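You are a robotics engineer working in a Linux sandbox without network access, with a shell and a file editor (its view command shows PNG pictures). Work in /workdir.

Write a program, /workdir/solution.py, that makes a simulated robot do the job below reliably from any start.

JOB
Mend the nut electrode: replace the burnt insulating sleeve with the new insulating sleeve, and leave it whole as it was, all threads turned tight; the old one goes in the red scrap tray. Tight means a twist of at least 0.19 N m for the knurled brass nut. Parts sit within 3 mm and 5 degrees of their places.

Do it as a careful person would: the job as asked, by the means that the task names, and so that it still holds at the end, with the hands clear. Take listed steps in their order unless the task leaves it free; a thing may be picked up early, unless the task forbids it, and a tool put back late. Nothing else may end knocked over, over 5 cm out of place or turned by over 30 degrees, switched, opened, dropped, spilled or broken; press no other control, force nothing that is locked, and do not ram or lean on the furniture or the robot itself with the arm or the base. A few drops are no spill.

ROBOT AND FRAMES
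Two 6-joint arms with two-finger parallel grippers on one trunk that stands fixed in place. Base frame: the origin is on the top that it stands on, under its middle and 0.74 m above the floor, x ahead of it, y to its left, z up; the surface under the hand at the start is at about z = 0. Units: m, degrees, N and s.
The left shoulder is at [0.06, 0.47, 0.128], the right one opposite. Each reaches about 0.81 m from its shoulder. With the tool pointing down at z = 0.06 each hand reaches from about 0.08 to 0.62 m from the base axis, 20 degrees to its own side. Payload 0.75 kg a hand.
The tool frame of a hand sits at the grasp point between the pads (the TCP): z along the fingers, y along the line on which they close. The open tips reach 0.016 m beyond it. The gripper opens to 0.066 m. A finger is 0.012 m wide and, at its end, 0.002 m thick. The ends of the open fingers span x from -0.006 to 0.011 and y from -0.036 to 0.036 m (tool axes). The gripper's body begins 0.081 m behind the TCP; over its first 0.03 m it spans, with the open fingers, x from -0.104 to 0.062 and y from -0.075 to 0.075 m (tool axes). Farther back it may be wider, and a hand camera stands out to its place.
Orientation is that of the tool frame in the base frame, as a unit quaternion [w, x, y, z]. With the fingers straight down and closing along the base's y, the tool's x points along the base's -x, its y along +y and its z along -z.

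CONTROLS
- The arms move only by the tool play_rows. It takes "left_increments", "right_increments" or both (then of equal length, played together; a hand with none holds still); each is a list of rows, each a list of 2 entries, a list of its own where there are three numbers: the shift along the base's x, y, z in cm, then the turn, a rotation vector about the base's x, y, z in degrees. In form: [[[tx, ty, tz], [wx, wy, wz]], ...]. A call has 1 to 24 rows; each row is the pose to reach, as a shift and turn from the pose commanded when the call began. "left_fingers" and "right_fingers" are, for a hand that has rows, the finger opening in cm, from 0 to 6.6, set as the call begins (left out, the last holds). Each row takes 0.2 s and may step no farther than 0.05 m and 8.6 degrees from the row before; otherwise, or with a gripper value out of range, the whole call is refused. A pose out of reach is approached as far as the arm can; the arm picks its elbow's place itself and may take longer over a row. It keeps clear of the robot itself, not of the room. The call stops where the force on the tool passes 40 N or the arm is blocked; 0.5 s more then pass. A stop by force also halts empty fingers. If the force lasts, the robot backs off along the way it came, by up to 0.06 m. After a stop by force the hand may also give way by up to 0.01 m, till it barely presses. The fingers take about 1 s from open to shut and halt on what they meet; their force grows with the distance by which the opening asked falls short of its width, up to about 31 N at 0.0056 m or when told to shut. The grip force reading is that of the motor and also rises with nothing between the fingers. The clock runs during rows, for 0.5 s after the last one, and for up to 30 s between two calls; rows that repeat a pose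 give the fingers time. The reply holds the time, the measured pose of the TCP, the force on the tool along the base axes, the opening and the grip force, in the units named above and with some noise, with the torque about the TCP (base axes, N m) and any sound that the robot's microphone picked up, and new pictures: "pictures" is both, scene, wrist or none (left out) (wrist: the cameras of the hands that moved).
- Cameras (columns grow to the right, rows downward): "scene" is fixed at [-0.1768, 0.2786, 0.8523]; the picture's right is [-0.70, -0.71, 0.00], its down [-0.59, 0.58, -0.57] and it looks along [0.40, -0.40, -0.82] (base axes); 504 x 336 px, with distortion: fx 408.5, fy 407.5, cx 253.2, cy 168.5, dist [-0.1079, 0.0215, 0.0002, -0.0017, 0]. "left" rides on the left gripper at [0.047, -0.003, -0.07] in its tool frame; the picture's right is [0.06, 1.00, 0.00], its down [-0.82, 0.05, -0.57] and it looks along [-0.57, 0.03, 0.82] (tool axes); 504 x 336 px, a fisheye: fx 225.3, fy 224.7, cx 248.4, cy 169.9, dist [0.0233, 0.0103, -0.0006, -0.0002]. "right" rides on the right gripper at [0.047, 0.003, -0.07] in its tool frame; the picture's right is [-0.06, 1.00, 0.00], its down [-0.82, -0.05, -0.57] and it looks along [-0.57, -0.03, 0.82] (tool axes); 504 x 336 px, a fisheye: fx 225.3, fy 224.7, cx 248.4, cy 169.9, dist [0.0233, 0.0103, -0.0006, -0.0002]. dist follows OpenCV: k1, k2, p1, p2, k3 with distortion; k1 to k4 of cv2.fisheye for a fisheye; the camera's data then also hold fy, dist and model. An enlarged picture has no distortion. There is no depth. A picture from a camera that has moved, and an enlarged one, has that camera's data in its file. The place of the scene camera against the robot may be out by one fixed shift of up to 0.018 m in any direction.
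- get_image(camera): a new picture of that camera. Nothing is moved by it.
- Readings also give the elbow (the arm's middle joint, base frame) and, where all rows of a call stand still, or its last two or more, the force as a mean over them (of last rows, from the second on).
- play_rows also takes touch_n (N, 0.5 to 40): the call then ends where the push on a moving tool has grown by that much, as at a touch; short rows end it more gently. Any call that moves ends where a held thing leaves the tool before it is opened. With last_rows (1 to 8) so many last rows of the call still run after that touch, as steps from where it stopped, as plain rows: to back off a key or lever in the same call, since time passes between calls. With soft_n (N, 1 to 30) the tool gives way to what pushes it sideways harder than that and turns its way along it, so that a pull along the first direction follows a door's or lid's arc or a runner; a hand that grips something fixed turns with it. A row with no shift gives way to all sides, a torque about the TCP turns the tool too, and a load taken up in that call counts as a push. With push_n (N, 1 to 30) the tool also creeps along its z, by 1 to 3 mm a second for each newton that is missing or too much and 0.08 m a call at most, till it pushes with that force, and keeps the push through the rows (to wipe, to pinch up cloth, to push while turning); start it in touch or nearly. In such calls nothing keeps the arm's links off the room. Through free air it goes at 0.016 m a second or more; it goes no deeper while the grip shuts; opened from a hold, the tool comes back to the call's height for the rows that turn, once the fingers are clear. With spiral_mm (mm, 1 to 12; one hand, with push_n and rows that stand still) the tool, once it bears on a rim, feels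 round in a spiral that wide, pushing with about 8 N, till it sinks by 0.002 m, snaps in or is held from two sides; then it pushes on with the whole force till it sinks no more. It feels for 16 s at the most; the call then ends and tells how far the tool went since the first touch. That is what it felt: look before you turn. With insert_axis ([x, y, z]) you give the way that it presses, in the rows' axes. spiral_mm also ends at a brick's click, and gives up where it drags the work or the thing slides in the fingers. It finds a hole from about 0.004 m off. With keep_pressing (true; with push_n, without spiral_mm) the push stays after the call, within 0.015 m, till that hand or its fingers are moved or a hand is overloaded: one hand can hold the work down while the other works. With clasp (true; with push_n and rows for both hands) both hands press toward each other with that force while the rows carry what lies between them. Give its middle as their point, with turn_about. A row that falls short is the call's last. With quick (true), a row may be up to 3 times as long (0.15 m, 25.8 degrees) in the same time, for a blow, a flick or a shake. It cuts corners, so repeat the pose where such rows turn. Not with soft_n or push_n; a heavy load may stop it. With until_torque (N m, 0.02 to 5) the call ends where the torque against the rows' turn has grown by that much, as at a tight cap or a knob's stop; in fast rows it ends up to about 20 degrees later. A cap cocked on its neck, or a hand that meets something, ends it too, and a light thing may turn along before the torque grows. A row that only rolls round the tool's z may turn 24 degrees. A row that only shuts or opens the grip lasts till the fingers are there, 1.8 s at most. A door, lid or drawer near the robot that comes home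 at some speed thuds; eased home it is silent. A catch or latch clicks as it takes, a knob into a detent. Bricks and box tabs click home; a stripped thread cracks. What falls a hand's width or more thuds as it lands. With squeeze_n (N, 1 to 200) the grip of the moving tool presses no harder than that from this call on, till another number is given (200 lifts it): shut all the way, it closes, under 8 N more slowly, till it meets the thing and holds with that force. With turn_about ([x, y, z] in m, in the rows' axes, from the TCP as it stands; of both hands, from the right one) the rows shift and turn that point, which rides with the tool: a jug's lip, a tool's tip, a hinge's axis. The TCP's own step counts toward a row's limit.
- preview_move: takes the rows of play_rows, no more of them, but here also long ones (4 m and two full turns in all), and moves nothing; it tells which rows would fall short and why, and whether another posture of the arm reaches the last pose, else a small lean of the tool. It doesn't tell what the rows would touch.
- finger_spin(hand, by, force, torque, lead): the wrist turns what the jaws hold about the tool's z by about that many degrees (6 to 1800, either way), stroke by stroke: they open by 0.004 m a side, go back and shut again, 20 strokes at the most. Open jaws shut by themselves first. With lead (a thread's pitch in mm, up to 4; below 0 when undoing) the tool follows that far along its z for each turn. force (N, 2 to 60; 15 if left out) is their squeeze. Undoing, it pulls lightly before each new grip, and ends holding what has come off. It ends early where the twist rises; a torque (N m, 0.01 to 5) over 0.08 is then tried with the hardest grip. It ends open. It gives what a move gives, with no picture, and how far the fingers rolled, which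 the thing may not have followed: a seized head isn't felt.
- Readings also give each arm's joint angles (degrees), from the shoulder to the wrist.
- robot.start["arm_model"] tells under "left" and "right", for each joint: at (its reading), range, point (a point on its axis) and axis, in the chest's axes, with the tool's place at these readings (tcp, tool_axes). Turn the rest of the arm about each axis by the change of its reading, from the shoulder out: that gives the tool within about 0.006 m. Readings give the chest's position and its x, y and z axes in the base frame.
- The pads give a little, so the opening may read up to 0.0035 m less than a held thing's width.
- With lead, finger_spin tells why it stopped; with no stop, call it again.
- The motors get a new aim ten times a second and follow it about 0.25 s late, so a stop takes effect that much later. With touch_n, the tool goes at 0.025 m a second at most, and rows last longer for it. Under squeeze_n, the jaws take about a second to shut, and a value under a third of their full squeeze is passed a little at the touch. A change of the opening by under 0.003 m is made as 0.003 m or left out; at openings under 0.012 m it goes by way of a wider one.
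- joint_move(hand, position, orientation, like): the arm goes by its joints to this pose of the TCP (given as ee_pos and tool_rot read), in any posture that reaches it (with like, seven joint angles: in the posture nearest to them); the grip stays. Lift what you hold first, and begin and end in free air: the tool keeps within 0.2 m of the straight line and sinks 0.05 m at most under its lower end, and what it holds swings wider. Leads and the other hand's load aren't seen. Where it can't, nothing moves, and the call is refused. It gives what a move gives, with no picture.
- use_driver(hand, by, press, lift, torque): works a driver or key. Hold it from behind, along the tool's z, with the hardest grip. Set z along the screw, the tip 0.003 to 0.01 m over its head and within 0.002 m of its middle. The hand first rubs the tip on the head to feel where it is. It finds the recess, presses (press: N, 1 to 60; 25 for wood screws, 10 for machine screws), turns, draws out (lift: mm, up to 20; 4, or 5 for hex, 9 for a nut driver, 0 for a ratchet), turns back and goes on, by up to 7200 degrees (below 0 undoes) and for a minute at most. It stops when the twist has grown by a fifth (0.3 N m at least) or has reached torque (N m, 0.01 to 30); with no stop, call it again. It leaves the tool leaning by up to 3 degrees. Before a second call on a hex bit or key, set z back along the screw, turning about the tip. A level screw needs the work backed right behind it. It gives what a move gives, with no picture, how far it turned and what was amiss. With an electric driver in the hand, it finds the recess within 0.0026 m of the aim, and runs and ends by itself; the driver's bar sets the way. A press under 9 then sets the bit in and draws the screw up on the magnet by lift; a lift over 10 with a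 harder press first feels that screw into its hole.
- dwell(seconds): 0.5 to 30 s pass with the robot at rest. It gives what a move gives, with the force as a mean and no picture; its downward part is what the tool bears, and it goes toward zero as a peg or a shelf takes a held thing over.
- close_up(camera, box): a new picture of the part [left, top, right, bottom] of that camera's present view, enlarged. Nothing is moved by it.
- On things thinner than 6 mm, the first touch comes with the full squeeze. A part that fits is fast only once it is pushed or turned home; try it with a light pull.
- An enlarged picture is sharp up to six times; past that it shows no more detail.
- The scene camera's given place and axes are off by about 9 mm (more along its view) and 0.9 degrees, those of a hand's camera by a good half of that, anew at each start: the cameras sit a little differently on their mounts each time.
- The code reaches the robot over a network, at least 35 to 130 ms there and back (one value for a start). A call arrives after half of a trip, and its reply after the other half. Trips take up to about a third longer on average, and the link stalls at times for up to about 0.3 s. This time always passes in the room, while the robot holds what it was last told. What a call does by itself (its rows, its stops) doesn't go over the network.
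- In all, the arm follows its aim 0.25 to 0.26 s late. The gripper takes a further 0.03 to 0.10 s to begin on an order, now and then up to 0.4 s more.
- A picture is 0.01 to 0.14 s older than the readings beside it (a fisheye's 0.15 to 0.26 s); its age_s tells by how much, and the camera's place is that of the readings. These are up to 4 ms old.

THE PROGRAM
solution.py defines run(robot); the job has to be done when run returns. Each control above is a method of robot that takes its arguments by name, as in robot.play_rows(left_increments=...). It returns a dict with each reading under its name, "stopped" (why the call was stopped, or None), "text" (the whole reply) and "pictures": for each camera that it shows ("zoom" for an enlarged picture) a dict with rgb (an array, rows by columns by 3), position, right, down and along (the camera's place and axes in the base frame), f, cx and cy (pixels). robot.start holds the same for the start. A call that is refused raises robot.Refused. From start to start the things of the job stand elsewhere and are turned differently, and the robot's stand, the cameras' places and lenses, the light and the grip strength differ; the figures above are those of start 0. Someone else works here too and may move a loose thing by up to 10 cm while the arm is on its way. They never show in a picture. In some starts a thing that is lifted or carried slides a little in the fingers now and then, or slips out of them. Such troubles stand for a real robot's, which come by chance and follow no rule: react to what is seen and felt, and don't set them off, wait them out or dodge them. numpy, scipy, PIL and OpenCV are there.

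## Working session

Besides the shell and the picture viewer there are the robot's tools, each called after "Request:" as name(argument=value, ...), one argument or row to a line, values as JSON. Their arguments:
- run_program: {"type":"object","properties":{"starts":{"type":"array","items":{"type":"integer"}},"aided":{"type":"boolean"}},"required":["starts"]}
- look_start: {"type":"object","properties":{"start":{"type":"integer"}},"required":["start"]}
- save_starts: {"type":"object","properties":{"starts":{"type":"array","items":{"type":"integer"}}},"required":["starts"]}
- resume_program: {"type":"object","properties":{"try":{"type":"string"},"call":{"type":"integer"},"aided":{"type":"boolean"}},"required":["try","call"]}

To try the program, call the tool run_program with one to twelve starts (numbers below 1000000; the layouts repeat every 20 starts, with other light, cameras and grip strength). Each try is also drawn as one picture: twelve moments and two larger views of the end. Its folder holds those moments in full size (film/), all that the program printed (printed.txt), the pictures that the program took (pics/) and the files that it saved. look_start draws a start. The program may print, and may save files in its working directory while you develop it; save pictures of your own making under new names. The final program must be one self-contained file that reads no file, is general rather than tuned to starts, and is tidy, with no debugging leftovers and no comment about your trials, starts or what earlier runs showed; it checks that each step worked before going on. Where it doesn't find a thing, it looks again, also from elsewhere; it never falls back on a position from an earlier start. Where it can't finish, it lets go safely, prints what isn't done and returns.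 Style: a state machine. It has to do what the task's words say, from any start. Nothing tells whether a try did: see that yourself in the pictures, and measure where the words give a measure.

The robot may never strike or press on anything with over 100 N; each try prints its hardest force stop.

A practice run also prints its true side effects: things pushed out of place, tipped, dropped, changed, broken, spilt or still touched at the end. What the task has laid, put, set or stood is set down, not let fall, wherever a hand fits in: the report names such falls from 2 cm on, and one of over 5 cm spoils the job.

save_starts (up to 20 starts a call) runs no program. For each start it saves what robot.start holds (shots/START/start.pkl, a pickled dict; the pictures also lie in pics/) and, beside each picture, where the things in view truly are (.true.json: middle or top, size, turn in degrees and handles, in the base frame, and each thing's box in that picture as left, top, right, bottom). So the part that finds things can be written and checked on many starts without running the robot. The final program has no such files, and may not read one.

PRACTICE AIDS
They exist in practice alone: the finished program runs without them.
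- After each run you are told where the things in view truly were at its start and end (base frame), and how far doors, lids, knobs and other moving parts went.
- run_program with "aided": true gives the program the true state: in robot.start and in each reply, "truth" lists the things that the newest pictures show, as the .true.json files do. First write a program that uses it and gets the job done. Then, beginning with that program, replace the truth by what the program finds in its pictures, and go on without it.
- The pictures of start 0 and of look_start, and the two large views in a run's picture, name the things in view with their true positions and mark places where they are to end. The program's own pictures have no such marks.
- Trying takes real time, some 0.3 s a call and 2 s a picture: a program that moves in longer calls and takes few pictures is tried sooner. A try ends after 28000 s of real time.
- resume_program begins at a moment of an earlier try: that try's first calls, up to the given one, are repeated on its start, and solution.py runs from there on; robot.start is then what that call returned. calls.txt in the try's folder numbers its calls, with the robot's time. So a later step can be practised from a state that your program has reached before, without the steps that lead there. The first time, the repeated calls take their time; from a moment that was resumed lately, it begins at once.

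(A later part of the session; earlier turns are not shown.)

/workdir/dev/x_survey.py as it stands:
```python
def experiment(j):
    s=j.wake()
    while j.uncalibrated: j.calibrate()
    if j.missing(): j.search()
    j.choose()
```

```bash
cd /workdir && ls && wc -l src/*.py dev/logger.py dev/x_survey.py && cat mk.sh && cat src/00_head.py src/10_shapes.py src/15_models.py
```

```text
__pycache__
dev
mk.sh
mont.py
pics
runs
shots
solution.py
src
start0
   82 src/00_head.py
  117 src/10_shapes.py
   63 src/15_models.py
  166 src/20_vision.py
   79 src/25_scan.py
   59 src/30_chain.py
  264 src/40_arm.py
   88 src/50_bench.py
  266 src/60_hand.py
  344 src/70_job.py
   91 dev/logger.py
    5 dev/x_survey.py
 1624 total
#!/bin/sh
cd /workdir; cat src/*.py "$@" dev/logger.py > solution.py; python3 -m py_compile solution.py; date
"""Mend the nut electrode: take it apart, swap the burnt sleeve for the new one, and rebuild it.

Things are found by colour and measured by fitting their shapes to enlarged hand-camera pictures.
The electrode's base plate serves to calibrate each arm. A state machine picks the next step
from what is known to be where, and every step is checked by sight or by feel.
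"""

import cv2
import numpy as np
from scipy.spatial import ConvexHull
from scipy.spatial.transform import Rotation

MM = 0.001
DEG = np.pi / 180
UP = np.array([0.0, 0.0, 1.0])


# ---------------------------------------------------------------- rigid motions

def frame(place=(0, 0, 0), axes=None):
    pose = np.eye(4)
    pose[:3, 3] = place
    if axes is not None:
        pose[:3, :3] = axes
    return pose


def turn(vector):
    return Rotation.from_rotvec(vector).as_matrix()


def turn_vector(axes):
    return Rotation.from_matrix(axes).as_rotvec()


def inverse(pose):
    return frame(-pose[:3, :3].T @ pose[:3, 3], pose[:3, :3].T)


def carry(pose, points):
    return np.asarray(points, float) @ pose[:3, :3].T + pose[:3, 3]


def shifted(pose, shift):
    return frame(pose[:3, 3] + shift, pose[:3, :3])


def nudged(pose, step):
    """The pose after a shift and a turn about its own origin, both in the outer axes."""
    return frame(pose[:3, 3] + step[:3], turn(step[3:]) @ pose[:3, :3])


def step_between(start, end):
    return np.r_[end[:3, 3] - start[:3, 3], turn_vector(end[:3, :3] @ start[:3, :3].T)]


def unit(vectors):
    return vectors / (np.linalg.norm(vectors, axis=-1, keepdims=True) + 1e-12)


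def swing(a, b):
    """The smallest rotation that takes direction a to direction b."""
    axis = np.cross(a, b)
    return turn(unit(axis) * np.arctan2(np.linalg.norm(axis), np.dot(a, b)))


def lean(pose):
    return np.arccos(np.clip(pose[2, 2], -1, 1))



def flat_distance(a, b):
    return np.linalg.norm((np.asarray(a) - b)[..., :2], axis=-1)


def circle(radius, count=12):
    angles = np.arange(count) * 2 * np.pi / count
    return radius * np.c_[np.cos(angles), np.sin(angles), np.zeros(count)]


def drum(radius, bottom, top):
    return np.vstack([circle(radius) + UP * z for z in (bottom, top)])

# ---------------------------------------------------------------- solid shapes

class Lathe:
    """A solid of revolution. Its profile runs anticlockwise through (radius, height) in mm;
    a third entry of 0 marks a corner that shows no edge."""

    def __init__(self, profile, at=(0, 0)):
        self.a = np.array([p[:2] for p in profile], float) * MM
        self.b = np.roll(self.a, -1, axis=0)
        self.crisp = [p[0] > 0 and (len(p) < 3 or bool(p[2])) for p in profile]
        self.normal = unit((self.b - self.a)[:, ::-1] * [1, -1])
        self.at = np.array([at[0], at[1], 0.0]) * MM

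    def outline(self, eye, spacing):
        """Points on its edges and silhouette, their tangents, and the way out of the solid."""
        eye = eye - self.at
        pieces = []
        for i, (a, b) in enumerate(zip(self.a, self.b)):
            if self.crisp[i]:
                count = max(16, int(2 * np.pi * a[0] / spacing))
                angle = np.arange(count) * 2 * np.pi / count
                radial = np.c_[np.cos(angle), np.sin(angle), np.zeros(count)]
                out = unit(self.normal[i] + self.normal[i - 1])
                pieces.append((radial * a[0] + UP * a[1], np.cross(UP, radial),
                               radial * out[0] + UP * out[1]))
            nr, nz = self.normal[i]
            count = int(np.linalg.norm(b - a) / spacing)
            if nr > 0.3 and count:
                cosine = (nr * a[0] + nz * (a[1] - eye[2])) / (nr * np.hypot(*eye[:2]) + 1e-12)
                for side in (1, -1) if abs(cosine) < 1 else ():
                    angle = np.arctan2(eye[1], eye[0]) + side * np.arccos(cosine)
                    basis = np.array([[np.cos(angle), np.sin(angle), 0], UP])
                    along = (np.arange(count)[:, None] + 0.5) / count
                    pieces.append(((a + along * (b - a)) @ basis,
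                                   np.tile(unit(b - a) @ basis, (count, 1)),
                                   np.tile(self.normal[i] @ basis, (count, 1))))
        points, tangents, outward = (np.vstack(p) for p in zip(*pieces))
        return points + self.at, tangents, outward

    def hides(self, eye, points):
        eye = eye - self.at
        ray = points - self.at - eye
        hidden = np.zeros(len(points), bool)
        flat2 = ray[:, 0] ** 2 + ray[:, 1] ** 2
        flat1 = ray[:, :2] @ eye[:2]
        flat0 = eye[:2] @ eye[:2]
        with np.errstate(all="ignore"):
            for (r0, z0), (r1, z1) in zip(self.a, self.b):
                if abs(z1 - z0) < 1e-5:
                    t = (z0 - eye[2]) / ray[:, 2]
                    radius = np.sqrt(flat2 * t * t + 2 * flat1 * t + flat0)
                    hidden |= (t > 0) & (t < 1) & (radius >= min(r0, r1)) & (radius <= max(r0, r1))
                elif max(r0, r1) > 0:
                    slope = (r1 - r0) / (z1 - z0)
                    base, rate = r0 + slope * (eye[2] - z0), slope * ray[:, 2]
                    qa, qb, qc = flat2 - rate ** 2, flat1 - base * rate, flat0 - base ** 2
                    root = np.sqrt(qb * qb - qa * qc)
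                    for t in ((-qb - root) / qa, (-qb + root) / qa):
                        z = eye[2] + t * ray[:, 2]
                        hidden |= (t > 0) & (t < 1) & (z >= min(z0, z1)) & (z <= max(z0, z1))
        return hidden


class Block:
    """A convex solid, given by its corners in mm and by the index pairs of the edges it shows.
    With a rounding it is that much bigger, and only its silhouette counts."""

    def __init__(self, corners, edges=(), rounding=0.0):
        self.corners = np.array(corners, float) * MM
        self.faces = ConvexHull(self.corners).equations
        self.edges = edges
        self.rounding = rounding * MM

    def outline(self, eye, spacing):
        pieces = [(np.zeros((0, 3)),) * 3]
        for i, j in self.edges:
            a, b = self.corners[i], self.corners[j]
            touching = self.faces[np.abs(self.faces @ np.r_[(a + b) / 2, 1]) < 1e-6]
            out = unit(touching[:, :3].sum(0))
            if self.rounding:
                facing = touching @ np.r_[eye, 1] > 0
                if facing.all() or not facing.any():
                    continue
                grazed = unit(np.cross(b - a, eye - a))
                out = grazed * np.sign(grazed @ out)
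            count = max(2, int(np.linalg.norm(b - a) / spacing))
            along = 0.05 + 0.9 * (np.arange(count)[:, None] + 0.5) / count
            pieces.append((a + along * (b - a) + out * self.rounding,
                           np.tile(unit(b - a), (count, 1)), np.tile(out, (count, 1))))
        return tuple(np.vstack(p) for p in zip(*pieces))

    def hides(self, eye, points):
        start = self.faces @ np.r_[eye, 1]
        rate = (points - eye) @ self.faces[:, :3].T
        with np.errstate(all="ignore"):
            t = -start / rate
        enter = np.where(rate < 0, t, 0).max(1)
        leave = np.where(rate >= 0, t, 1).min(1)
        return np.maximum(enter, 0) < np.minimum(leave, 1)


def prism(polygon, bottom, top, levels=(0, 1), rounding=0.0):
    n = len(polygon)
    corners = [(x, y, z) for z in (bottom, top) for x, y in polygon]
    edges = [(k * n + i, k * n + (i + 1) % n) for k in levels for i in range(n)]
    return Block(corners, edges, rounding)


def hexagon(radius, start, at=(0, 0)):
    angles = (start + 60 * np.arange(6)) * DEG
    return np.c_[np.cos(angles), np.sin(angles)] * radius + at


def rectangle(x, y):
    return [(x, y), (-x, y), (-x, -y), (x, -y)]


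# ---------------------------------------------------------------- the things of the job (mm)

def base_shapes():
    shapes = [prism(rectangle(42.4, 57.5), 2.5, 10.3, rounding=2.5),
              prism(hexagon(25.9, 0), 12, 25.4, levels=(1,)),
              Lathe([(0, 25.4), (19.9, 25.4, 0), (19.9, 50.1), (16.7, 50.1, 0), (16.7, 69), (15.7, 70, 0),
                     (10.6, 70, 0), (9.8, 69.2), (9.8, 50, 0), (0, 50)])]
    for at in rectangle(34, 49):
        shapes += [Lathe([(0, 12), (4.73, 12, 0), (4.73, 14.9), (4, 15.4, 0), (0, 15.4)], at),
                   prism(hexagon(2.26, 0, at), 14.4, 15.42, levels=(1,))]
    return shapes


def finger_shapes(opening):
    corners = np.array([(8.7, 0, 16.4), (-1.2, 0, 16.4), (8.7, 1.5, 16.4), (15.3, 20.7, -22),
                        (-15.3, 3.9, -22), (15.3, 3.9, -22), (-1.2, 1.5, 16.4), (-15.3, 19, -22)])
    corners[:, 1] += opening / MM / 2
    return [Block(corners * [1, side, 1], [(0, 1), (0, 2), (2, 3), (1, 4)]) for side in (1, -1)]


def hand_points(opening):
    """Points on the underside of the fingers, the camera and the gripper's body (tool frame)."""
    half = opening / MM / 2
    fingers = [(x, side * (half + y), z) for side in (1, -1) for z, width, y in
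               ((16, 8, 2), (-3, 12, 12), (-22, 15, 21), (-50, 20, 32)) for x in (-width, width)]
    camera = [(x, y, -60) for x in (40, 65) for y in (-22, 0, 22)]
    body = [(x, y, -81) for x in np.linspace(-104, 62, 8) for y in np.linspace(-75, 75, 7)]
    return np.array(fingers + camera + body) * MM


BASE = base_shapes()
BODY_TOP = 70 * MM
HOLDER_FLOOR = 4 * MM
THREAD_PITCH = 1.5 * MM
THREAD_LENGTH = 6 * MM

RING = [(14.1, 1.2, 0), (14.9, 0), (25.2, 0, 0), (26, 0.8), (26, 12.3), (25.2, 13.3, 0), (15, 13.3),
        (14.1, 12.1, 0)]
NUT = [(17.2, 0.7), (18.2, 0, 0), (21.2, 0, 0), (22, 0.4), (22, 19.2, 0), (21.25, 20), (14.85, 20),
       (14.2, 19.2, 0), (14.2, 13.5, 0), (17.2, 13.5, 0)]
HEAD = [(9.9, 0), (16.3, 0.5), (16.3, 3.3), (13.6, 3.3, 0), (13.6, 33.1), (12.7, 34.1), (5.8, 34.1),
        (5.5, 33.3, 0), (5.5, 25, 0), (9.9, 25, 0)]
PIN = [(0, 0), (5, 0, 0), (6, 1), (6, 20, 0), (9, 20.2), (9, 26), (4.55, 26, 0), (4.55, 49, 0), (2, 56),
       (0, 56)]
SLEEVE = [(6.5, 0, 0), (9, 0.5), (9, 37.4), (7.1, 38), (6.5, 37.3, 0)]
HOLDER = [(0, 0), (22, 0, 0), (22, 3), (15, 3), (15, 21.2), (6.7, 21.2), (6.7, 4, 0), (0, 4)]
TRAY = [(0, 0), (72, 0), (72, 30), (70, 30), (70, 4), (0, 4)]


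class Thing:
    """A loose, roughly round thing. A part of the electrode also has (in mm) the height of its seat,
    the height above its foot for the fingertips, and its width there."""

    def __init__(self, name, colour, profile, seat=0, tip=0, width=0):
        self.name, self.colour = name, colour
        self.shapes = [Lathe(profile)]
        self.radius, self.height = self.shapes[0].a.max(0)
        self.seat, self.tip, self.width = seat * MM, tip * MM, width * MM
        self.pose = None

    def outline(self, margin=0.0):
        return drum(self.radius + margin, 0, self.height)
```

```bash
cd /workdir && cat src/20_vision.py src/25_scan.py src/30_chain.py
```

```text
# ---------------------------------------------------------------- pictures and model fitting

class View:
    """A picture with its lens model and the camera's pose as the robot reads it."""

    def __init__(self, picture):
        self.rgb = np.asarray(picture["rgb"])
        self.size = np.array(self.rgb.shape[1::-1])
        self.f = np.array([picture["f"], picture.get("fy", picture["f"])], float)
        self.centre = np.array([picture["cx"], picture["cy"]], float)
        self.model = picture.get("model")
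        self.dist = np.array(picture.get("dist", ()), float)
        u, _, v = np.linalg.svd(np.array([picture[k] for k in ("right", "down", "along")]).T)
        self.pose = frame(picture["position"], u @ v)
        smooth = cv2.GaussianBlur(self.rgb.astype(np.float32), (0, 0), 0.7)
        red, green, blue = np.log(smooth + 25).transpose(2, 0, 1)
        self.tones = np.dstack([(red + green + blue) / 3, red - blue, 2 * green - red - blue])

    def project(self, points):
        points = np.atleast_2d(points)
        if self.model == "fisheye":
            radius = np.hypot(points[:, 0], points[:, 1]) + 1e-12
            angle = np.arctan2(radius, points[:, 2])
            bent = angle * np.polyval(np.r_[self.dist[::-1], 1], angle ** 2)
            flat = points[:, :2] * (bent / radius)[:, None]
        else:
            flat = points[:, :2] / np.maximum(points[:, 2:], 1e-4)
            if self.model == "radial":
                square = (flat ** 2).sum(1, keepdims=True)
                flat = flat * (1 + self.dist[0] * square + self.dist[1] * square ** 2)
        return flat * self.f + self.centre

    def rays(self, pixels):
        flat = (np.atleast_2d(pixels) - self.centre) / self.f
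        bent = np.linalg.norm(flat, axis=1, keepdims=True) + 1e-12
        factors = {"fisheye": self.dist, "radial": self.dist[:2]}.get(self.model, np.zeros(1))
        plain = bent
        for _ in range(8):
            plain = bent / np.polyval(np.r_[factors[::-1], 1], plain ** 2)
        angle = plain if self.model == "fisheye" else np.arctan(plain)
        return np.c_[flat / bent * np.sin(angle), np.cos(angle)]

    def inside(self, pixels, margin=0):
        return ((pixels >= margin) & (pixels <= self.size - 1 - margin)).all(-1)

    def sample(self, image, pixels):
        pixels = pixels.astype(np.float32)
        return cv2.remap(image, pixels[..., 0], pixels[..., 1], cv2.INTER_LINEAR,
                         borderMode=cv2.BORDER_REPLICATE)


def hidden_by(solids, points):
    """Which points (camera frame) lie behind any of the (shapes, pose) solids."""
    hidden = np.zeros(len(points), bool)
    for shapes, pose in solids:
        back = inverse(pose)
        local = carry(back, points)
        for shape in shapes:
            hidden |= shape.hides(back[:3, 3], local)
    return hidden


def visible_edges(view, shapes, pose, others, gap=5):
    """The model's visible edge points in the camera frame, with their pixels and normals."""
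    spacing = max(gap * np.linalg.norm(pose[:3, 3]) / view.f[0], 0.5 * MM)
    eye = inverse(pose)[:3, 3]
    points, tangents, outward = (np.vstack(p) for p in zip(*(s.outline(eye, spacing) for s in shapes)))
    probes = carry(pose, points + outward * 0.1 * MM)
    points, tangents = carry(pose, points), tangents @ pose[:3, :3].T
    pixels = view.project(points)
    seen = view.inside(pixels, 4) & (points[:, 2] > 0.01)
    seen[seen] = ~hidden_by([(shapes, pose)] + list(others), probes[seen])
    along = unit(view.project(points + tangents * 0.01 * MM) - pixels)
    return points[seen], pixels[seen], along[seen, ::-1] * [1, -1], seen


def edge_offsets(view, pixels, normals, reach):
    """For each point, the offset along its normal of the likeliest edge, and that edge's strength."""
    steps = np.arange(-reach - 1.5, reach + 1.6, 0.5)
    lines = pixels[:, None] + steps[None, :, None] * normals[:, None]
    side = (normals[:, ::-1] * [1, -1])[:, None]
    tones = sum(view.sample(view.tones, lines + k * side) for k in (-1.5, 0, 1.5)) / 3
    slope = np.linalg.norm(tones[:, 2:] - tones[:, :-2], axis=2)
    before, middle, after = slope[:, :-2], slope[:, 1:-1], slope[:, 2:]
    steps = steps[2:-2]
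    peak = (middle >= before) & (middle > after)
    score = peak * np.sqrt(middle) * np.exp(-(steps / reach) ** 2)
    at = np.arange(len(pixels)), score.argmax(1)
    shift = 0.25 * (after[at] - before[at]) / (2 * middle[at] - before[at] - after[at] + 1e-9)
    return steps[at[1]] + np.clip(shift, -0.25, 0.25), middle[at] * peak[at]


def best_shift(view, pixels, normals, reach):
    """The shift in pixels that lays the model's edges best on the picture's, and how well."""
    shrink = max(1.0, reach / 14)
    tones = cv2.GaussianBlur(view.tones, (0, 0), 0.7 * shrink)
    across, down = (cv2.Sobel(tones, cv2.CV_32F, *d, scale=shrink / 8) for d in ((1, 0), (0, 1)))
    xx, xy, yy = (across ** 2).sum(2), (across * down).sum(2), (down ** 2).sum(2)
    field = np.dstack([xx - yy, 2 * xy]) / (xx + yy + 0.02 ** 2)[..., None]
    steps = np.arange(-reach, reach + 0.1, shrink)
    shifts = np.dstack(np.meshgrid(steps, steps)).reshape(-1, 2)
    places = pixels[:, None] + shifts[None]
    doubled = np.c_[normals[:, 0] ** 2 - normals[:, 1] ** 2, 2 * normals[:, 0] * normals[:, 1]]
    scores = ((view.sample(field, places) * doubled[:, None]).sum(2) * view.inside(places)).mean(0)
    return shifts[scores.argmax()], scores.max()


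def spread(shift, tilt, axes=np.eye(3)):
    """The information matrix of a pose known to these shifts and turns along the given axes."""
    scaled = np.kron(np.eye(2), axes) / np.r_[np.ones(3) * shift, np.ones(3) * tilt]
    return scaled @ scaled.T


def pixel_jacobian(view, points, normals, origin):
    here = view.project(points)
    rate = np.stack([((view.project(points + 1e-6 * e) - here) * normals).sum(1) / 1e-6
                     for e in np.eye(3)], axis=1)
    return np.c_[rate, np.cross(points - origin, rate)]


class Fit:
    """A fitted pose, the share of the model's edges that were found, and what they tell of it."""

    def __init__(self, pose, support=0.0, information=np.zeros((6, 6))):
        self.pose, self.support, self.information = pose, support, information


def best_of(fits):
    return max(fits, key=lambda fit: fit.support)


def fit_model(view, shapes, guess, trust, others=(), search=0.0, start=None, riders=()):
    """Fit a model's edges to a picture. Poses are in the camera frame, and trust is the information
    matrix of the guess. The others may hide the model, and so may the riders, which sit on it."""

    def edges(pose):
        return visible_edges(view, shapes, pose, list(others) + [(s, pose @ at) for s, at in riders])

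    pose = guess if start is None else start
    scale = view.f[0] / np.linalg.norm(pose[:3, 3])
    if search * scale > 3:
        points, pixels, normals, _ = edges(pose)
        if len(points) < 15:
            return Fit(guess)
        shift, _ = best_shift(view, pixels, normals, search * scale)
        middle = points.mean(0)
        ray = view.rays(view.project(middle) + shift)[0]
        pose = shifted(pose, ray * np.linalg.norm(middle) - middle)
    for reach in (10, 7, 5, 4, 3, 2.5, 2, 2):
        points, pixels, normals, _ = edges(pose)
        if len(points) < 15:
            return Fit(guess)
        offsets, strength = edge_offsets(view, pixels, normals, reach)
        jacobian = pixel_jacobian(view, points, normals, pose[:3, 3])
        clear = strength ** 2 / (strength ** 2 + 0.04 ** 2) / (0.5 * reach) ** 2
        pull = trust @ step_between(pose, guess)
        step = np.zeros(6)
        for _ in range(4):
            weights = clear / (1 + ((offsets - jacobian @ step) / (0.35 * reach)) ** 2) ** 2
            information = jacobian.T * weights @ jacobian
            step = np.linalg.solve(information + trust, jacobian.T * weights @ offsets + pull)
        pose = nudged(pose, step)
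    found = (np.abs(offsets - jacobian @ step) < 1.2) & (strength > 0.015)
    return Fit(pose, float(found.mean()), information)


# ---------------------------------------------------------------- colours

COLOURS = {
    "table": lambda light, warm, green: (np.hypot(warm, green) < 0.045) & (light > -1.1),
    "blue": lambda light, warm, green: (warm < -0.4) & (light > -1.4),
    "grey": lambda light, warm, green: (warm > -0.42) & (warm < -0.16) & (light > -0.8),
    "white": lambda light, warm, green: (warm > -0.25) & (warm < -0.06) & (light > 0),
    "black": lambda light, warm, green: (np.abs(warm) < 0.4) & (light < -0.6),
    "brass": lambda light, warm, green: (warm > 0.35) & (green > 0.45 * warm),
    "orange": lambda light, warm, green: (warm > 0.35) & (green > 0.05 * warm) & (green < 0.45 * warm),
    "copper": lambda light, warm, green: (warm > 0.35) & (green < 0.05 * warm) & (green > -0.5 * warm),
    "red": lambda light, warm, green: (warm > 0.5) & (green < -0.5 * warm),
}


def log_level(value):
    """The logarithm of a pixel value, with the camera's flattening of highlights undone."""
    return np.log(value + 6) + 1.2e-5 * np.maximum(value - 170, 0) ** 2


class Blob:
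    """A patch of one colour: its pixels' rays from the camera, and how much bare table borders it."""

    def __init__(self, eye, rays, pixel_angle, bordered):
        self.eye, self.rays, self.pixel_angle, self.bordered = eye, rays, pixel_angle, bordered

    def points(self, height):
        return self.eye + self.rays * (height - self.eye[2]) / self.rays[:, 2:]

    def area(self, height):
        return ((self.points(height) - self.eye) ** 2).sum() * self.pixel_angle ** 2

    def rectangle(self, height):
        """The middle of the smallest rectangle round it, its sides, and the heading of the longer."""
        middle, sides, angle = cv2.minAreaRect(self.points(height)[:, :2].astype(np.float32))
        return np.r_[middle, 0], np.sort(sides), (angle + 90 * (sides[1] > sides[0])) * DEG


class Scan:
    """A whole picture from a hand camera, with its colours taken relative to the table's.
    If the table's tint is not known yet, it is taken from the table just before the robot."""

    def __init__(self, view, camera, tint=None):
        self.view, self.camera = view, camera
        pixels = np.dstack(np.meshgrid(*map(np.arange, view.size)))
        self.rays = (view.rays(pixels.reshape(-1, 2)) @ camera[:3, :3].T).reshape(view.rgb.shape)
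        self.downward = self.rays[..., 2] < -0.4
        red, green, blue = log_level(cv2.GaussianBlur(view.rgb.astype(np.float32), (0, 0), 0.8)).transpose(2, 0, 1)
        tints, light = np.dstack([red - blue, green - blue]), (red + green + blue) / 3
        lit = self.downward & (light > log_level(60)) & (red < log_level(250))
        if tint is None:
            ahead = camera[0, 3] - camera[2, 3] * self.rays[..., 0] / np.minimum(self.rays[..., 2], -0.4)
            tint = np.median(tints[lit & (self.rays[..., 2] < -0.85) & (ahead > 0.02) & (ahead < 0.22)], axis=0)
        self.tint = tint
        plain = lit & (np.linalg.norm(tints - tint, axis=2) < 0.04)
        red, green = (c - np.minimum(blue + t, log_level(255)) for c, t in zip((red, green), tint))
        self.shades = light - np.median(light[plain] if plain.any() else light), red, 2 * green - red

    def mask(self, colour):
        mask = COLOURS[colour](*self.shades) & self.downward
        return cv2.morphologyEx(mask.astype(np.uint8), cv2.MORPH_OPEN, np.ones((3, 3), np.uint8))

    def blobs(self, colour):
        table = self.mask("table") > 0
        joined = cv2.morphologyEx(self.mask(colour), cv2.MORPH_CLOSE, np.ones((5, 5), np.uint8))
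        count, labels, stats, _ = cv2.connectedComponentsWithStats(joined)
        for label in np.flatnonzero(stats[1:, cv2.CC_STAT_AREA] >= 20) + 1:
            patch = (labels == label).astype(np.uint8)
            near, far = (cv2.dilate(patch, np.ones((n, n), np.uint8)) for n in (9, 17))
            border = far > near
            yield Blob(self.camera[:3, 3], self.rays[patch > 0], 1 / self.view.f[0],
                       table[border].mean() if border.any() else 0.0)

    def shows(self, colour, points):
        """Which of these places have that colour."""
        pixels = self.view.project(carry(inverse(self.camera), points))
        column, row = np.clip(pixels.round(), 0, self.view.size - 1).astype(int).T
        return (self.mask(colour)[row, column] > 0) & self.view.inside(pixels)

# ---------------------------------------------------------------- kinematics

def read_pose(reading, side):
    w, x, y, z = reading[side + "_tool_rot"]
    return frame(reading[side + "_ee_pos"], Rotation.from_quat([x, y, z, w]).as_matrix())


class Chain:
    """The six moving joints of one arm, in radians."""

    def __init__(self, start, side):
        model = start["arm_model"][side]
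        self.moving = [i for i, (low, high) in enumerate(model["range"]) if high > low]
        chest = frame(start["chest position"], np.array(start["chest axes"]).T)
        self.zero = np.array(model["at"])[self.moving] * DEG
        self.limits = np.array(model["range"])[self.moving] * DEG
        self.points = carry(chest, np.array(model["point"])[self.moving])
        self.axes = unit(np.array(model["axis"])[self.moving]) @ chest[:3, :3].T
        u, _, v = np.linalg.svd(np.array(model["tool_axes"]).T)
        self.tool = chest @ frame(model["tcp"], u @ v)
        self.shoulder = self.points[1]

    def forward(self, joints):
        """The tool's pose and its Jacobian."""
        rotations = Rotation.from_rotvec(self.axes * (joints - self.zero)[:, None]).as_matrix()
        pose, points, axes = np.eye(4), [], []
        for rotation, point, axis in zip(rotations, self.points, self.axes):
            points.append(carry(pose, point))
            axes.append(pose[:3, :3] @ axis)
            pose = pose @ frame(point - rotation @ point, rotation)
        pose = pose @ self.tool
        return pose, np.c_[np.cross(axes, pose[:3, 3] - np.array(points)), axes].T

    def pose(self, joints):
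        return self.forward(joints)[0]

    def solve(self, pose, joints):
        """The joints near the given ones that put the tool there, or None."""
        for _ in range(60):
            here, jacobian = self.forward(joints)
            error = step_between(here, pose)
            if np.abs(error).max() < 1e-6:
                return joints
            step = np.linalg.solve(jacobian.T @ jacobian + 1e-6 * np.eye(6), jacobian.T @ error)
            joints = joints + step / max(1.0, np.abs(step).max() / 0.4)
            joints[2] = max(joints[2], self.limits[2, 0])
        return None

    def best_joints(self, pose, joints):
        """The joints that agree best with a rounded pose reading and rounded joint readings."""
        weights = np.r_[[1 / (0.02 * MM)] * 3, [1 / (0.04 * DEG)] * 9]
        best = joints
        for _ in range(2):
            here, jacobian = self.forward(best)
            best = best + np.linalg.lstsq(np.vstack([jacobian, np.eye(6)]) * weights[:, None],
                                          np.r_[step_between(here, pose), joints - best] * weights)[0]
        return best
```

```bash
cd /workdir && cat src/40_arm.py src/50_bench.py
```

```text
# ---------------------------------------------------------------- arms

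SIDES = ("left", "right")


class Trouble(Exception):
    """A step did not work."""


class Missing(Trouble):
    def __init__(self, thing):
        super().__init__(f"the {thing.name} isn't where it should be")
        self.thing = thing


def pointing_down(place, yaw):
    """The tool pose with the fingers down and the hand camera looking along this heading."""
    return frame(place, turn(UP * yaw) @ np.diag([-1.0, 1.0, -1.0]))


def heading(tool):
    return np.arctan2(-tool[1, 0], -tool[0, 0])


class Calibration:
    """A Kalman filter for each arm's joint offsets and camera mount and the electrode's place."""

    def __init__(self):
        arm = np.r_[np.array([1, 0.7, 0.7, 3, 3, 3]) * DEG, [4 * MM] * 3, [0.4 * DEG] * 3]
        self.state = np.zeros(27)
        self.covariance = np.diag(np.r_[arm, arm, 0.03, 0.03, 20 * DEG] ** 2)

    @property
    def electrode(self):
        return frame(np.r_[self.state[24:26], 0], turn(UP * self.state[26]))

    def suppose(self, electrode):
        """Take this for the electrode's pose, unless that has been measured already."""
        if self.covariance[26, 26] > (10 * DEG) ** 2:
            self.state[24:] = *electrode[:2, 3], np.arctan2(electrode[1, 0], electrode[0, 0])

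    def loosen(self, slot):
        """Allow for the change of an arm's offsets with posture and load."""
        self.covariance[slot:slot + 6, slot:slot + 6] += np.eye(6) * (0.02 * DEG) ** 2

    def linearise(self, predict):
        """The pose that predict() gives, and its Jacobian by the state."""
        pose, state, columns = predict(), self.state, []
        for nudge in np.eye(len(state)) * 1e-6:
            self.state = state + nudge
            columns.append(step_between(pose, predict()) / 1e-6)
        self.state = state
        return pose, np.array(columns).T

    def update(self, predict, fit):
        floor = np.linalg.inv(spread(0.1 * MM, 0.04 * DEG))
        noise = np.linalg.inv(fit.information / 9 + spread(0.1, 1)) + floor
        before = self.state
        for _ in range(3):
            pose, jacobian = self.linearise(predict)
            gain = self.covariance @ jacobian.T @ np.linalg.inv(
                jacobian @ self.covariance @ jacobian.T + noise)
            self.state = before + gain @ (step_between(pose, fit.pose) + jacobian @ (self.state - before))
        self.covariance = self.covariance - gain @ jacobian @ self.covariance


class Arm:
    """One arm, moved in true coordinates, with its joints' friction allowed for."""

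    def __init__(self, robot, side, calibration):
        self.robot, self.side, self.calibration = robot, side, calibration
        self.slot = 12 * SIDES.index(side)
        self.chain = Chain(robot.start, side)
        self.lens = View(robot.start["pictures"][side])
        self.given_mount = inverse(read_pose(robot.start, side)) @ self.lens.pose
        self.joints = self.chain.zero
        self.take(robot.start)
        self.aim, self.adrift = self.joints, True
        self.way = np.zeros(6)
        self.extra = np.zeros(6)

    def take(self, reply):
        near = np.array(reply[self.side + "_joint angles"])[self.chain.moving] * DEG
        self.joints = self.chain.best_joints(read_pose(reply, self.side), near)
        self.opening = reply[self.side + "_gripper_width"]
        self.push = reply[self.side + "_wrist_force"][2]
        self.twist = reply[self.side + "_torque"][2]

    @property
    def offsets(self):
        return self.calibration.state[self.slot:self.slot + 6]

    @property
    def mount(self):
        error = self.calibration.state[self.slot + 6:self.slot + 12]
        return self.given_mount @ frame(error[:3], turn(error[3:]))

    @property
    def tool(self):
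        return self.chain.pose(self.joints + self.offsets)

    @property
    def camera(self):
        return self.tool @ self.mount

    def reach(self, places):
        return flat_distance(places, self.chain.shoulder)

    def outward(self, place):
        """The heading from the shoulder to a place, which leaves the wrist unturned there."""
        way = place - self.chain.shoulder
        return np.arctan2(way[1], way[0])

    def joints_for(self, pose):
        """The joint readings that truly put the tool there, or None if it is out of reach."""
        seed = self.chain.zero.copy()
        turned = self.outward(pose[:3, 3]) - self.outward(self.chain.tool[:3, 3])
        seed[0] += turned * self.chain.axes[0, 2]
        here, jacobian = self.chain.forward(seed)
        seed[5] += step_between(here, pose)[3:] @ jacobian[3:, 5]
        joints = self.chain.solve(pose, seed)
        if joints is None:
            return None
        joints = (joints - self.offsets + np.pi) % (2 * np.pi) - np.pi
        spare = np.array([3, 3, 12, 3, 2, 3]) * DEG
        low, high = self.chain.limits.T
        return joints if (joints > low + spare).all() and (joints < high - spare).all() else None

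    def play(self, aims, fingers=None, **options):
        """Command these joint aims, one to a row."""
        for first in range(0, len(aims), 24):
            part = aims[first:first + 24]
            origin = self.chain.pose(self.aim)
            steps = [step_between(origin, self.chain.pose(aim)) for aim in part]
            options[self.side + "_increments"] = [[(s[:3] * 100).tolist(), (s[3:] / DEG).tolist()]
                                                  for s in steps]
            if fingers is not None:
                options[self.side + "_fingers"] = fingers * 100
            reply = self.robot.play_rows(**options)
            self.take(reply)
            self.aim = part[-1]
            if reply["stopped"] or "out of reach" in reply["text"]:
                self.aim, self.adrift = self.joints, True
                raise Trouble(f"the {self.side} hand was stopped: {reply['stopped'] or 'out of reach'}")

    def anchor(self):
        """Make the commanded pose a known one. In free air only."""
        pose = self.chain.pose(self.joints)
        x, y, z, w = Rotation.from_matrix(pose[:3, :3]).as_quat()
        self.aim, self.adrift = self.joints, False
        self.take(self.robot.joint_move(hand=self.side, position=pose[:3, 3].tolist(),
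                                        orientation=[w, x, y, z]))

    def lag(self, joints, way):
        """How far each joint's aim has to lie beyond its place when it turns this way (+1 or -1)."""
        reach = np.linalg.norm((self.chain.pose(joints)[:3, 3] - self.chain.shoulder)[:2])
        sag = np.array([0, 0.33 - 3.0 * reach, -0.5, 0, 0, 0])
        friction = np.array([0.25, 0.18 + reach, 0.48, 0.08, 0.12, 0.3])
        return (sag + friction * way) * DEG

    def learn(self, share=1.0):
        """Note how far the joints rest from where the lag puts them. In free air only."""
        extra = np.clip(self.aim - self.joints - self.lag(self.joints, self.way), -1.5 * DEG, 1.5 * DEG)
        self.extra = self.extra + share * (extra - self.extra)

    def follow(self, path, **options):
        """Go through these joint readings, one to a row."""
        held, aims = self.joints, []
        for joints in path:
            step = np.where(np.abs(joints - held) > 0.03 * DEG, joints - held, 0)
            way = np.where(step != 0, np.sign(step), self.way)
            self.extra = self.extra * np.where(way != self.way, [0.4, 0.4, 1, 0.4, 1, 0.4], 1)
            self.way, held = way, held + step
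            aims.append(held + self.lag(held, way) + self.extra)
        self.play(aims + aims[-1:], **options)

    def sweep(self, joints, **options):
        """Turn all joints evenly to these readings, through free air."""
        start = self.joints
        poses = [self.chain.pose(q) for q in np.linspace(start, joints, 9)]
        steps = np.array([step_between(a, b) for a, b in zip(poses, poses[1:])])
        count = int(1 + 8 * np.linalg.norm(steps.reshape(-1, 2, 3) / [[0.025], [5.5 * DEG]], axis=2).max())
        shares = np.arange(1, count + 1) / count
        shares = shares - 0.3 * np.sin(2 * np.pi * shares) / (2 * np.pi)
        self.follow(start + np.outer(shares, joints - start), **options)
        self.learn()

    def move(self, goal, **options):
        joints = self.joints_for(goal)
        if joints is None:
            raise Trouble(f"the {self.side} hand can't reach {goal[:3, 3].round(3)}")
        self.sweep(joints, **options)

    def step(self, goal, point, rise):
        """Rise or sink a little, and steer a point of the tool onto the upright line through its goal.
        The joints stick and jump, so small errors are left alone. Returns which joints moved."""
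        tool, jacobian = self.chain.forward(self.joints + self.offsets)
        here, before = carry(tool, point), self.joints
        jacobian[:3] += np.cross(jacobian[3:].T, here - tool[:3, 3]).T
        axes = np.kron(np.eye(2), turn(-UP * self.outward(here)))
        error = axes @ np.r_[carry(goal, point) - here, step_between(tool, goal)[3:]]
        error *= np.abs(error) > np.r_[0.5 * MM, 0.5 * MM, 0, 0.8 * DEG, 0.8 * DEG, 2.5 * DEG]
        error = np.r_[0.8 * error[:2], rise, 0.6 * error[3:]]
        used = np.ones(6, bool)
        if not error[[1, 3]].any():
            used[[0, 3]], self.way[[0, 3]], self.extra[[0, 3]] = False, 0, 0
        weights = 1 / np.r_[0.2 * MM, 0.2 * MM, 0.5 * MM, 0.5 * DEG, 0.5 * DEG, 1.5 * DEG]
        worth_reversing = np.array([0.12, 0.3, 0.1, 0.05, 0, 1]) * DEG
        for _ in range(3):
            change = np.linalg.lstsq(axes @ jacobian * used * weights[:, None], error * weights)[0]
            used &= (change * self.way > 0) | (np.abs(change) > worth_reversing)
        self.follow([self.joints + change * used])
        return (self.joints - before) * self.way > 0.05 * DEG

    def glide(self, goal, point, stride=4 * MM, force=5.0):
        """Go up or down to a tool pose in short steered steps. False if something is in the way."""
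        target = carry(goal, point)
        sense = np.sign(target[2] - carry(self.tool, point)[2])
        pushes, short = [-2.0 * sense], 0.0
        for _ in range(60):
            height = carry(self.tool, point)[2]
            left = (target[2] - height) * sense
            if left < 0.8 * MM:
                return True
            wanted = min(left, stride) + short
            moved = self.step(goal, point, wanted * sense)
            made = (carry(self.tool, point)[2] - height) * sense
            resisted = (np.median(pushes[-3:]) - self.push) * sense
            if resisted > force and made < 0.7 * wanted or wanted - made > 8 * MM:
                return False
            if resisted < 0.5 * force:
                self.learn(np.where(moved, 0.4, 1.0))
                pushes.append(self.push)
                short = 0.0
            else:
                short = np.clip(wanted - made, 0.0, 3 * MM)
        return False

    def settle(self, goal, point, within=0.7 * MM):
        """Steer a point of the tool to its goal nearby, in free air."""
        for _ in range(5):
            miss = carry(goal, point) - carry(self.tool, point)
            rise = miss[2] * (abs(miss[2]) > 2 * MM)
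            if np.linalg.norm(miss[:2]) < within and not rise:
                return
            self.learn(np.where(self.step(goal, point, rise), 0.4, 1.0))

    def wiggle(self, radius):
        """Swing the wrist round in a spiral, so that what it presses on a rim finds the hole."""
        shares = np.arange(1, 21) / 20
        swings = np.zeros((20, 6))
        swings[:, 3:5] = (radius * shares * np.array([np.cos(6 * np.pi * shares), np.sin(6 * np.pi * shares)])).T
        self.play(list(self.aim + swings) + [self.aim] * 2)

    def roll(self, angle, **options):
        """Turn the last joint alone, so that the tool keeps its axis."""
        count = int(1 + abs(angle) / (20 * DEG))
        steps = np.arange(1, count + 1)[:, None] / count * np.r_[np.zeros(5), angle]
        self.way[5] = np.sign(angle)
        self.play(list(self.aim + steps) + [self.aim + steps[-1]], **options)

    def grip(self, opening, **options):
        self.play([self.aim] * 2, opening, **options)

# ---------------------------------------------------------------- what is where

CELL = 5 * MM
TABLE_CORNER = np.array([-0.1, -0.6])
TABLE_CELLS = np.dstack(np.mgrid[:160, :240, :1][..., 0]) * CELL + np.r_[TABLE_CORNER, 0]
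TRUNK = [(0, 0, 0.055, 0.06), (0, 0, 0.03, 1.0)]
MARGIN = 20 * MM


class Bench:
    """What is known of the things on the table, and of the room between them."""

    def __init__(self):
        self.calibration = Calibration()
        self.old = Thing("burnt sleeve", "black", SLEEVE, seat=50, tip=26, width=17)
        self.new = Thing("new sleeve", "orange", SLEEVE, seat=50, tip=26, width=17)
        self.pin = Thing("guide pin", "black", PIN, seat=68, tip=35, width=7.5)
        self.head = Thing("copper head", "copper", HEAD, seat=70, tip=18, width=26)
        self.nut = Thing("brass nut", "brass", NUT, seat=60, tip=5, width=43)
        self.ring = Thing("spatter ring", "white", RING, seat=80, tip=4, width=50.5)
        self.holder = Thing("pin holder", "grey", HOLDER)
        self.tray = Thing("scrap tray", "red", TRAY)
        self.mended = [self.new, self.pin, self.head, self.nut, self.ring]
        self.stack = [self.old] + self.mended[1:]
        self.things = [self.tray, self.holder, self.old] + self.mended
        self.bare = np.zeros(TABLE_CELLS.shape[:2], bool)
        self.room = np.zeros(self.bare.shape)

    def axis(self, height=0.0):
        return self.calibration.electrode[:3, 3] + UP * height

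    def pose_of(self, thing):
        return frame(self.axis(thing.seat)) if thing in self.stack else thing.pose

    def placed(self, but=None):
        """The things whose places are known, each with its pose."""
        poses = [(thing, self.pose_of(thing)) for thing in self.things if thing is not but]
        return [(thing, pose) for thing, pose in poses if pose is not None]

    def top(self):
        return max([BODY_TOP] + [part.seat + part.height for part in self.stack])

    def posts(self, but=None):
        """Upright cylinders (x, y, radius, top) that hold all known obstacles."""
        posts = TRUNK + [(*self.axis()[:2], 0.02, BODY_TOP)]
        posts += [(*carry(self.calibration.electrode, (0, y, 0))[:2], 0.055, 0.015) for y in (-0.028, 0.028)]
        for thing, pose in self.placed(but):
            points = carry(pose, thing.outline())
            middle = points.mean(0)
            posts.append((*middle[:2], flat_distance(points, middle).max(), points[:, 2].max()))
        return np.array(posts)

    def note_table(self, scan):
        """Add the bare table in a picture to the map, and find each cell's distance from the large
        areas that are neither bare nor known."""
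        self.bare |= scan.shows("table", TABLE_CELLS.reshape(-1, 3)).reshape(self.bare.shape)
        unknown = ~self.bare
        for x, y, radius, _ in self.posts():
            unknown &= flat_distance(TABLE_CELLS, (x, y, 0)) > radius
        disc = cv2.getStructuringElement(cv2.MORPH_ELLIPSE, (13, 13))
        unknown = cv2.morphologyEx(unknown.astype(np.uint8), cv2.MORPH_OPEN, disc)
        outside, inside = (cv2.distanceTransform(m, cv2.DIST_L2, 5) for m in (1 - unknown, unknown))
        self.room = np.clip(outside - inside, -30, 60) * CELL

    def room_at(self, points):
        cells = np.clip((points[..., :2] - TABLE_CORNER) / CELL + 0.5, 0, np.array(self.room.shape) - 1).astype(int)
        return self.room[cells[..., 0], cells[..., 1]]

    def gaps(self, points, posts):
        """The points' least distance from each post, and from the unknown areas. What stands on
        those is taken to lean back like the leaflet."""
        beside = flat_distance(points[:, None, :2], posts[:, :2]) - posts[:, 2]
        above = points[:, 2:] - posts[:, 3]
        apart = np.hypot(np.maximum(beside, 0), np.maximum(above, 0)) + np.minimum(np.maximum(beside, above), 0)
        return np.r_[apart.min(0), 0.9 * (self.room_at(points) + 0.5 * points[:, 2]).min()]

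    def free_spot(self, arm, near):
        """A bare spot for a part, in easy reach, with room for the hand, as near to a place as may be."""
        cells = TABLE_CELLS[cv2.erode(self.bare.astype(np.uint8), np.ones((13, 13), np.uint8)) > 0]
        if not len(cells):
            raise Trouble("no bare table is known")
        posts = self.posts()
        beside = flat_distance(cells[:, None, :2], posts[:, :2]) - posts[:, 2]
        wanted = np.interp(posts[:, 3], [0.015, 0.04, 0.065, 0.09], [0.045, 0.065, 0.07, 0.11])
        reach = arm.reach(cells)
        lacks = np.c_[wanted - beside, 0.09 - self.room_at(cells), 0.28 - reach, reach - 0.49]
        return cells[np.argmin(flat_distance(cells, near) + 10 * np.maximum(lacks, 0).sum(1))]
```

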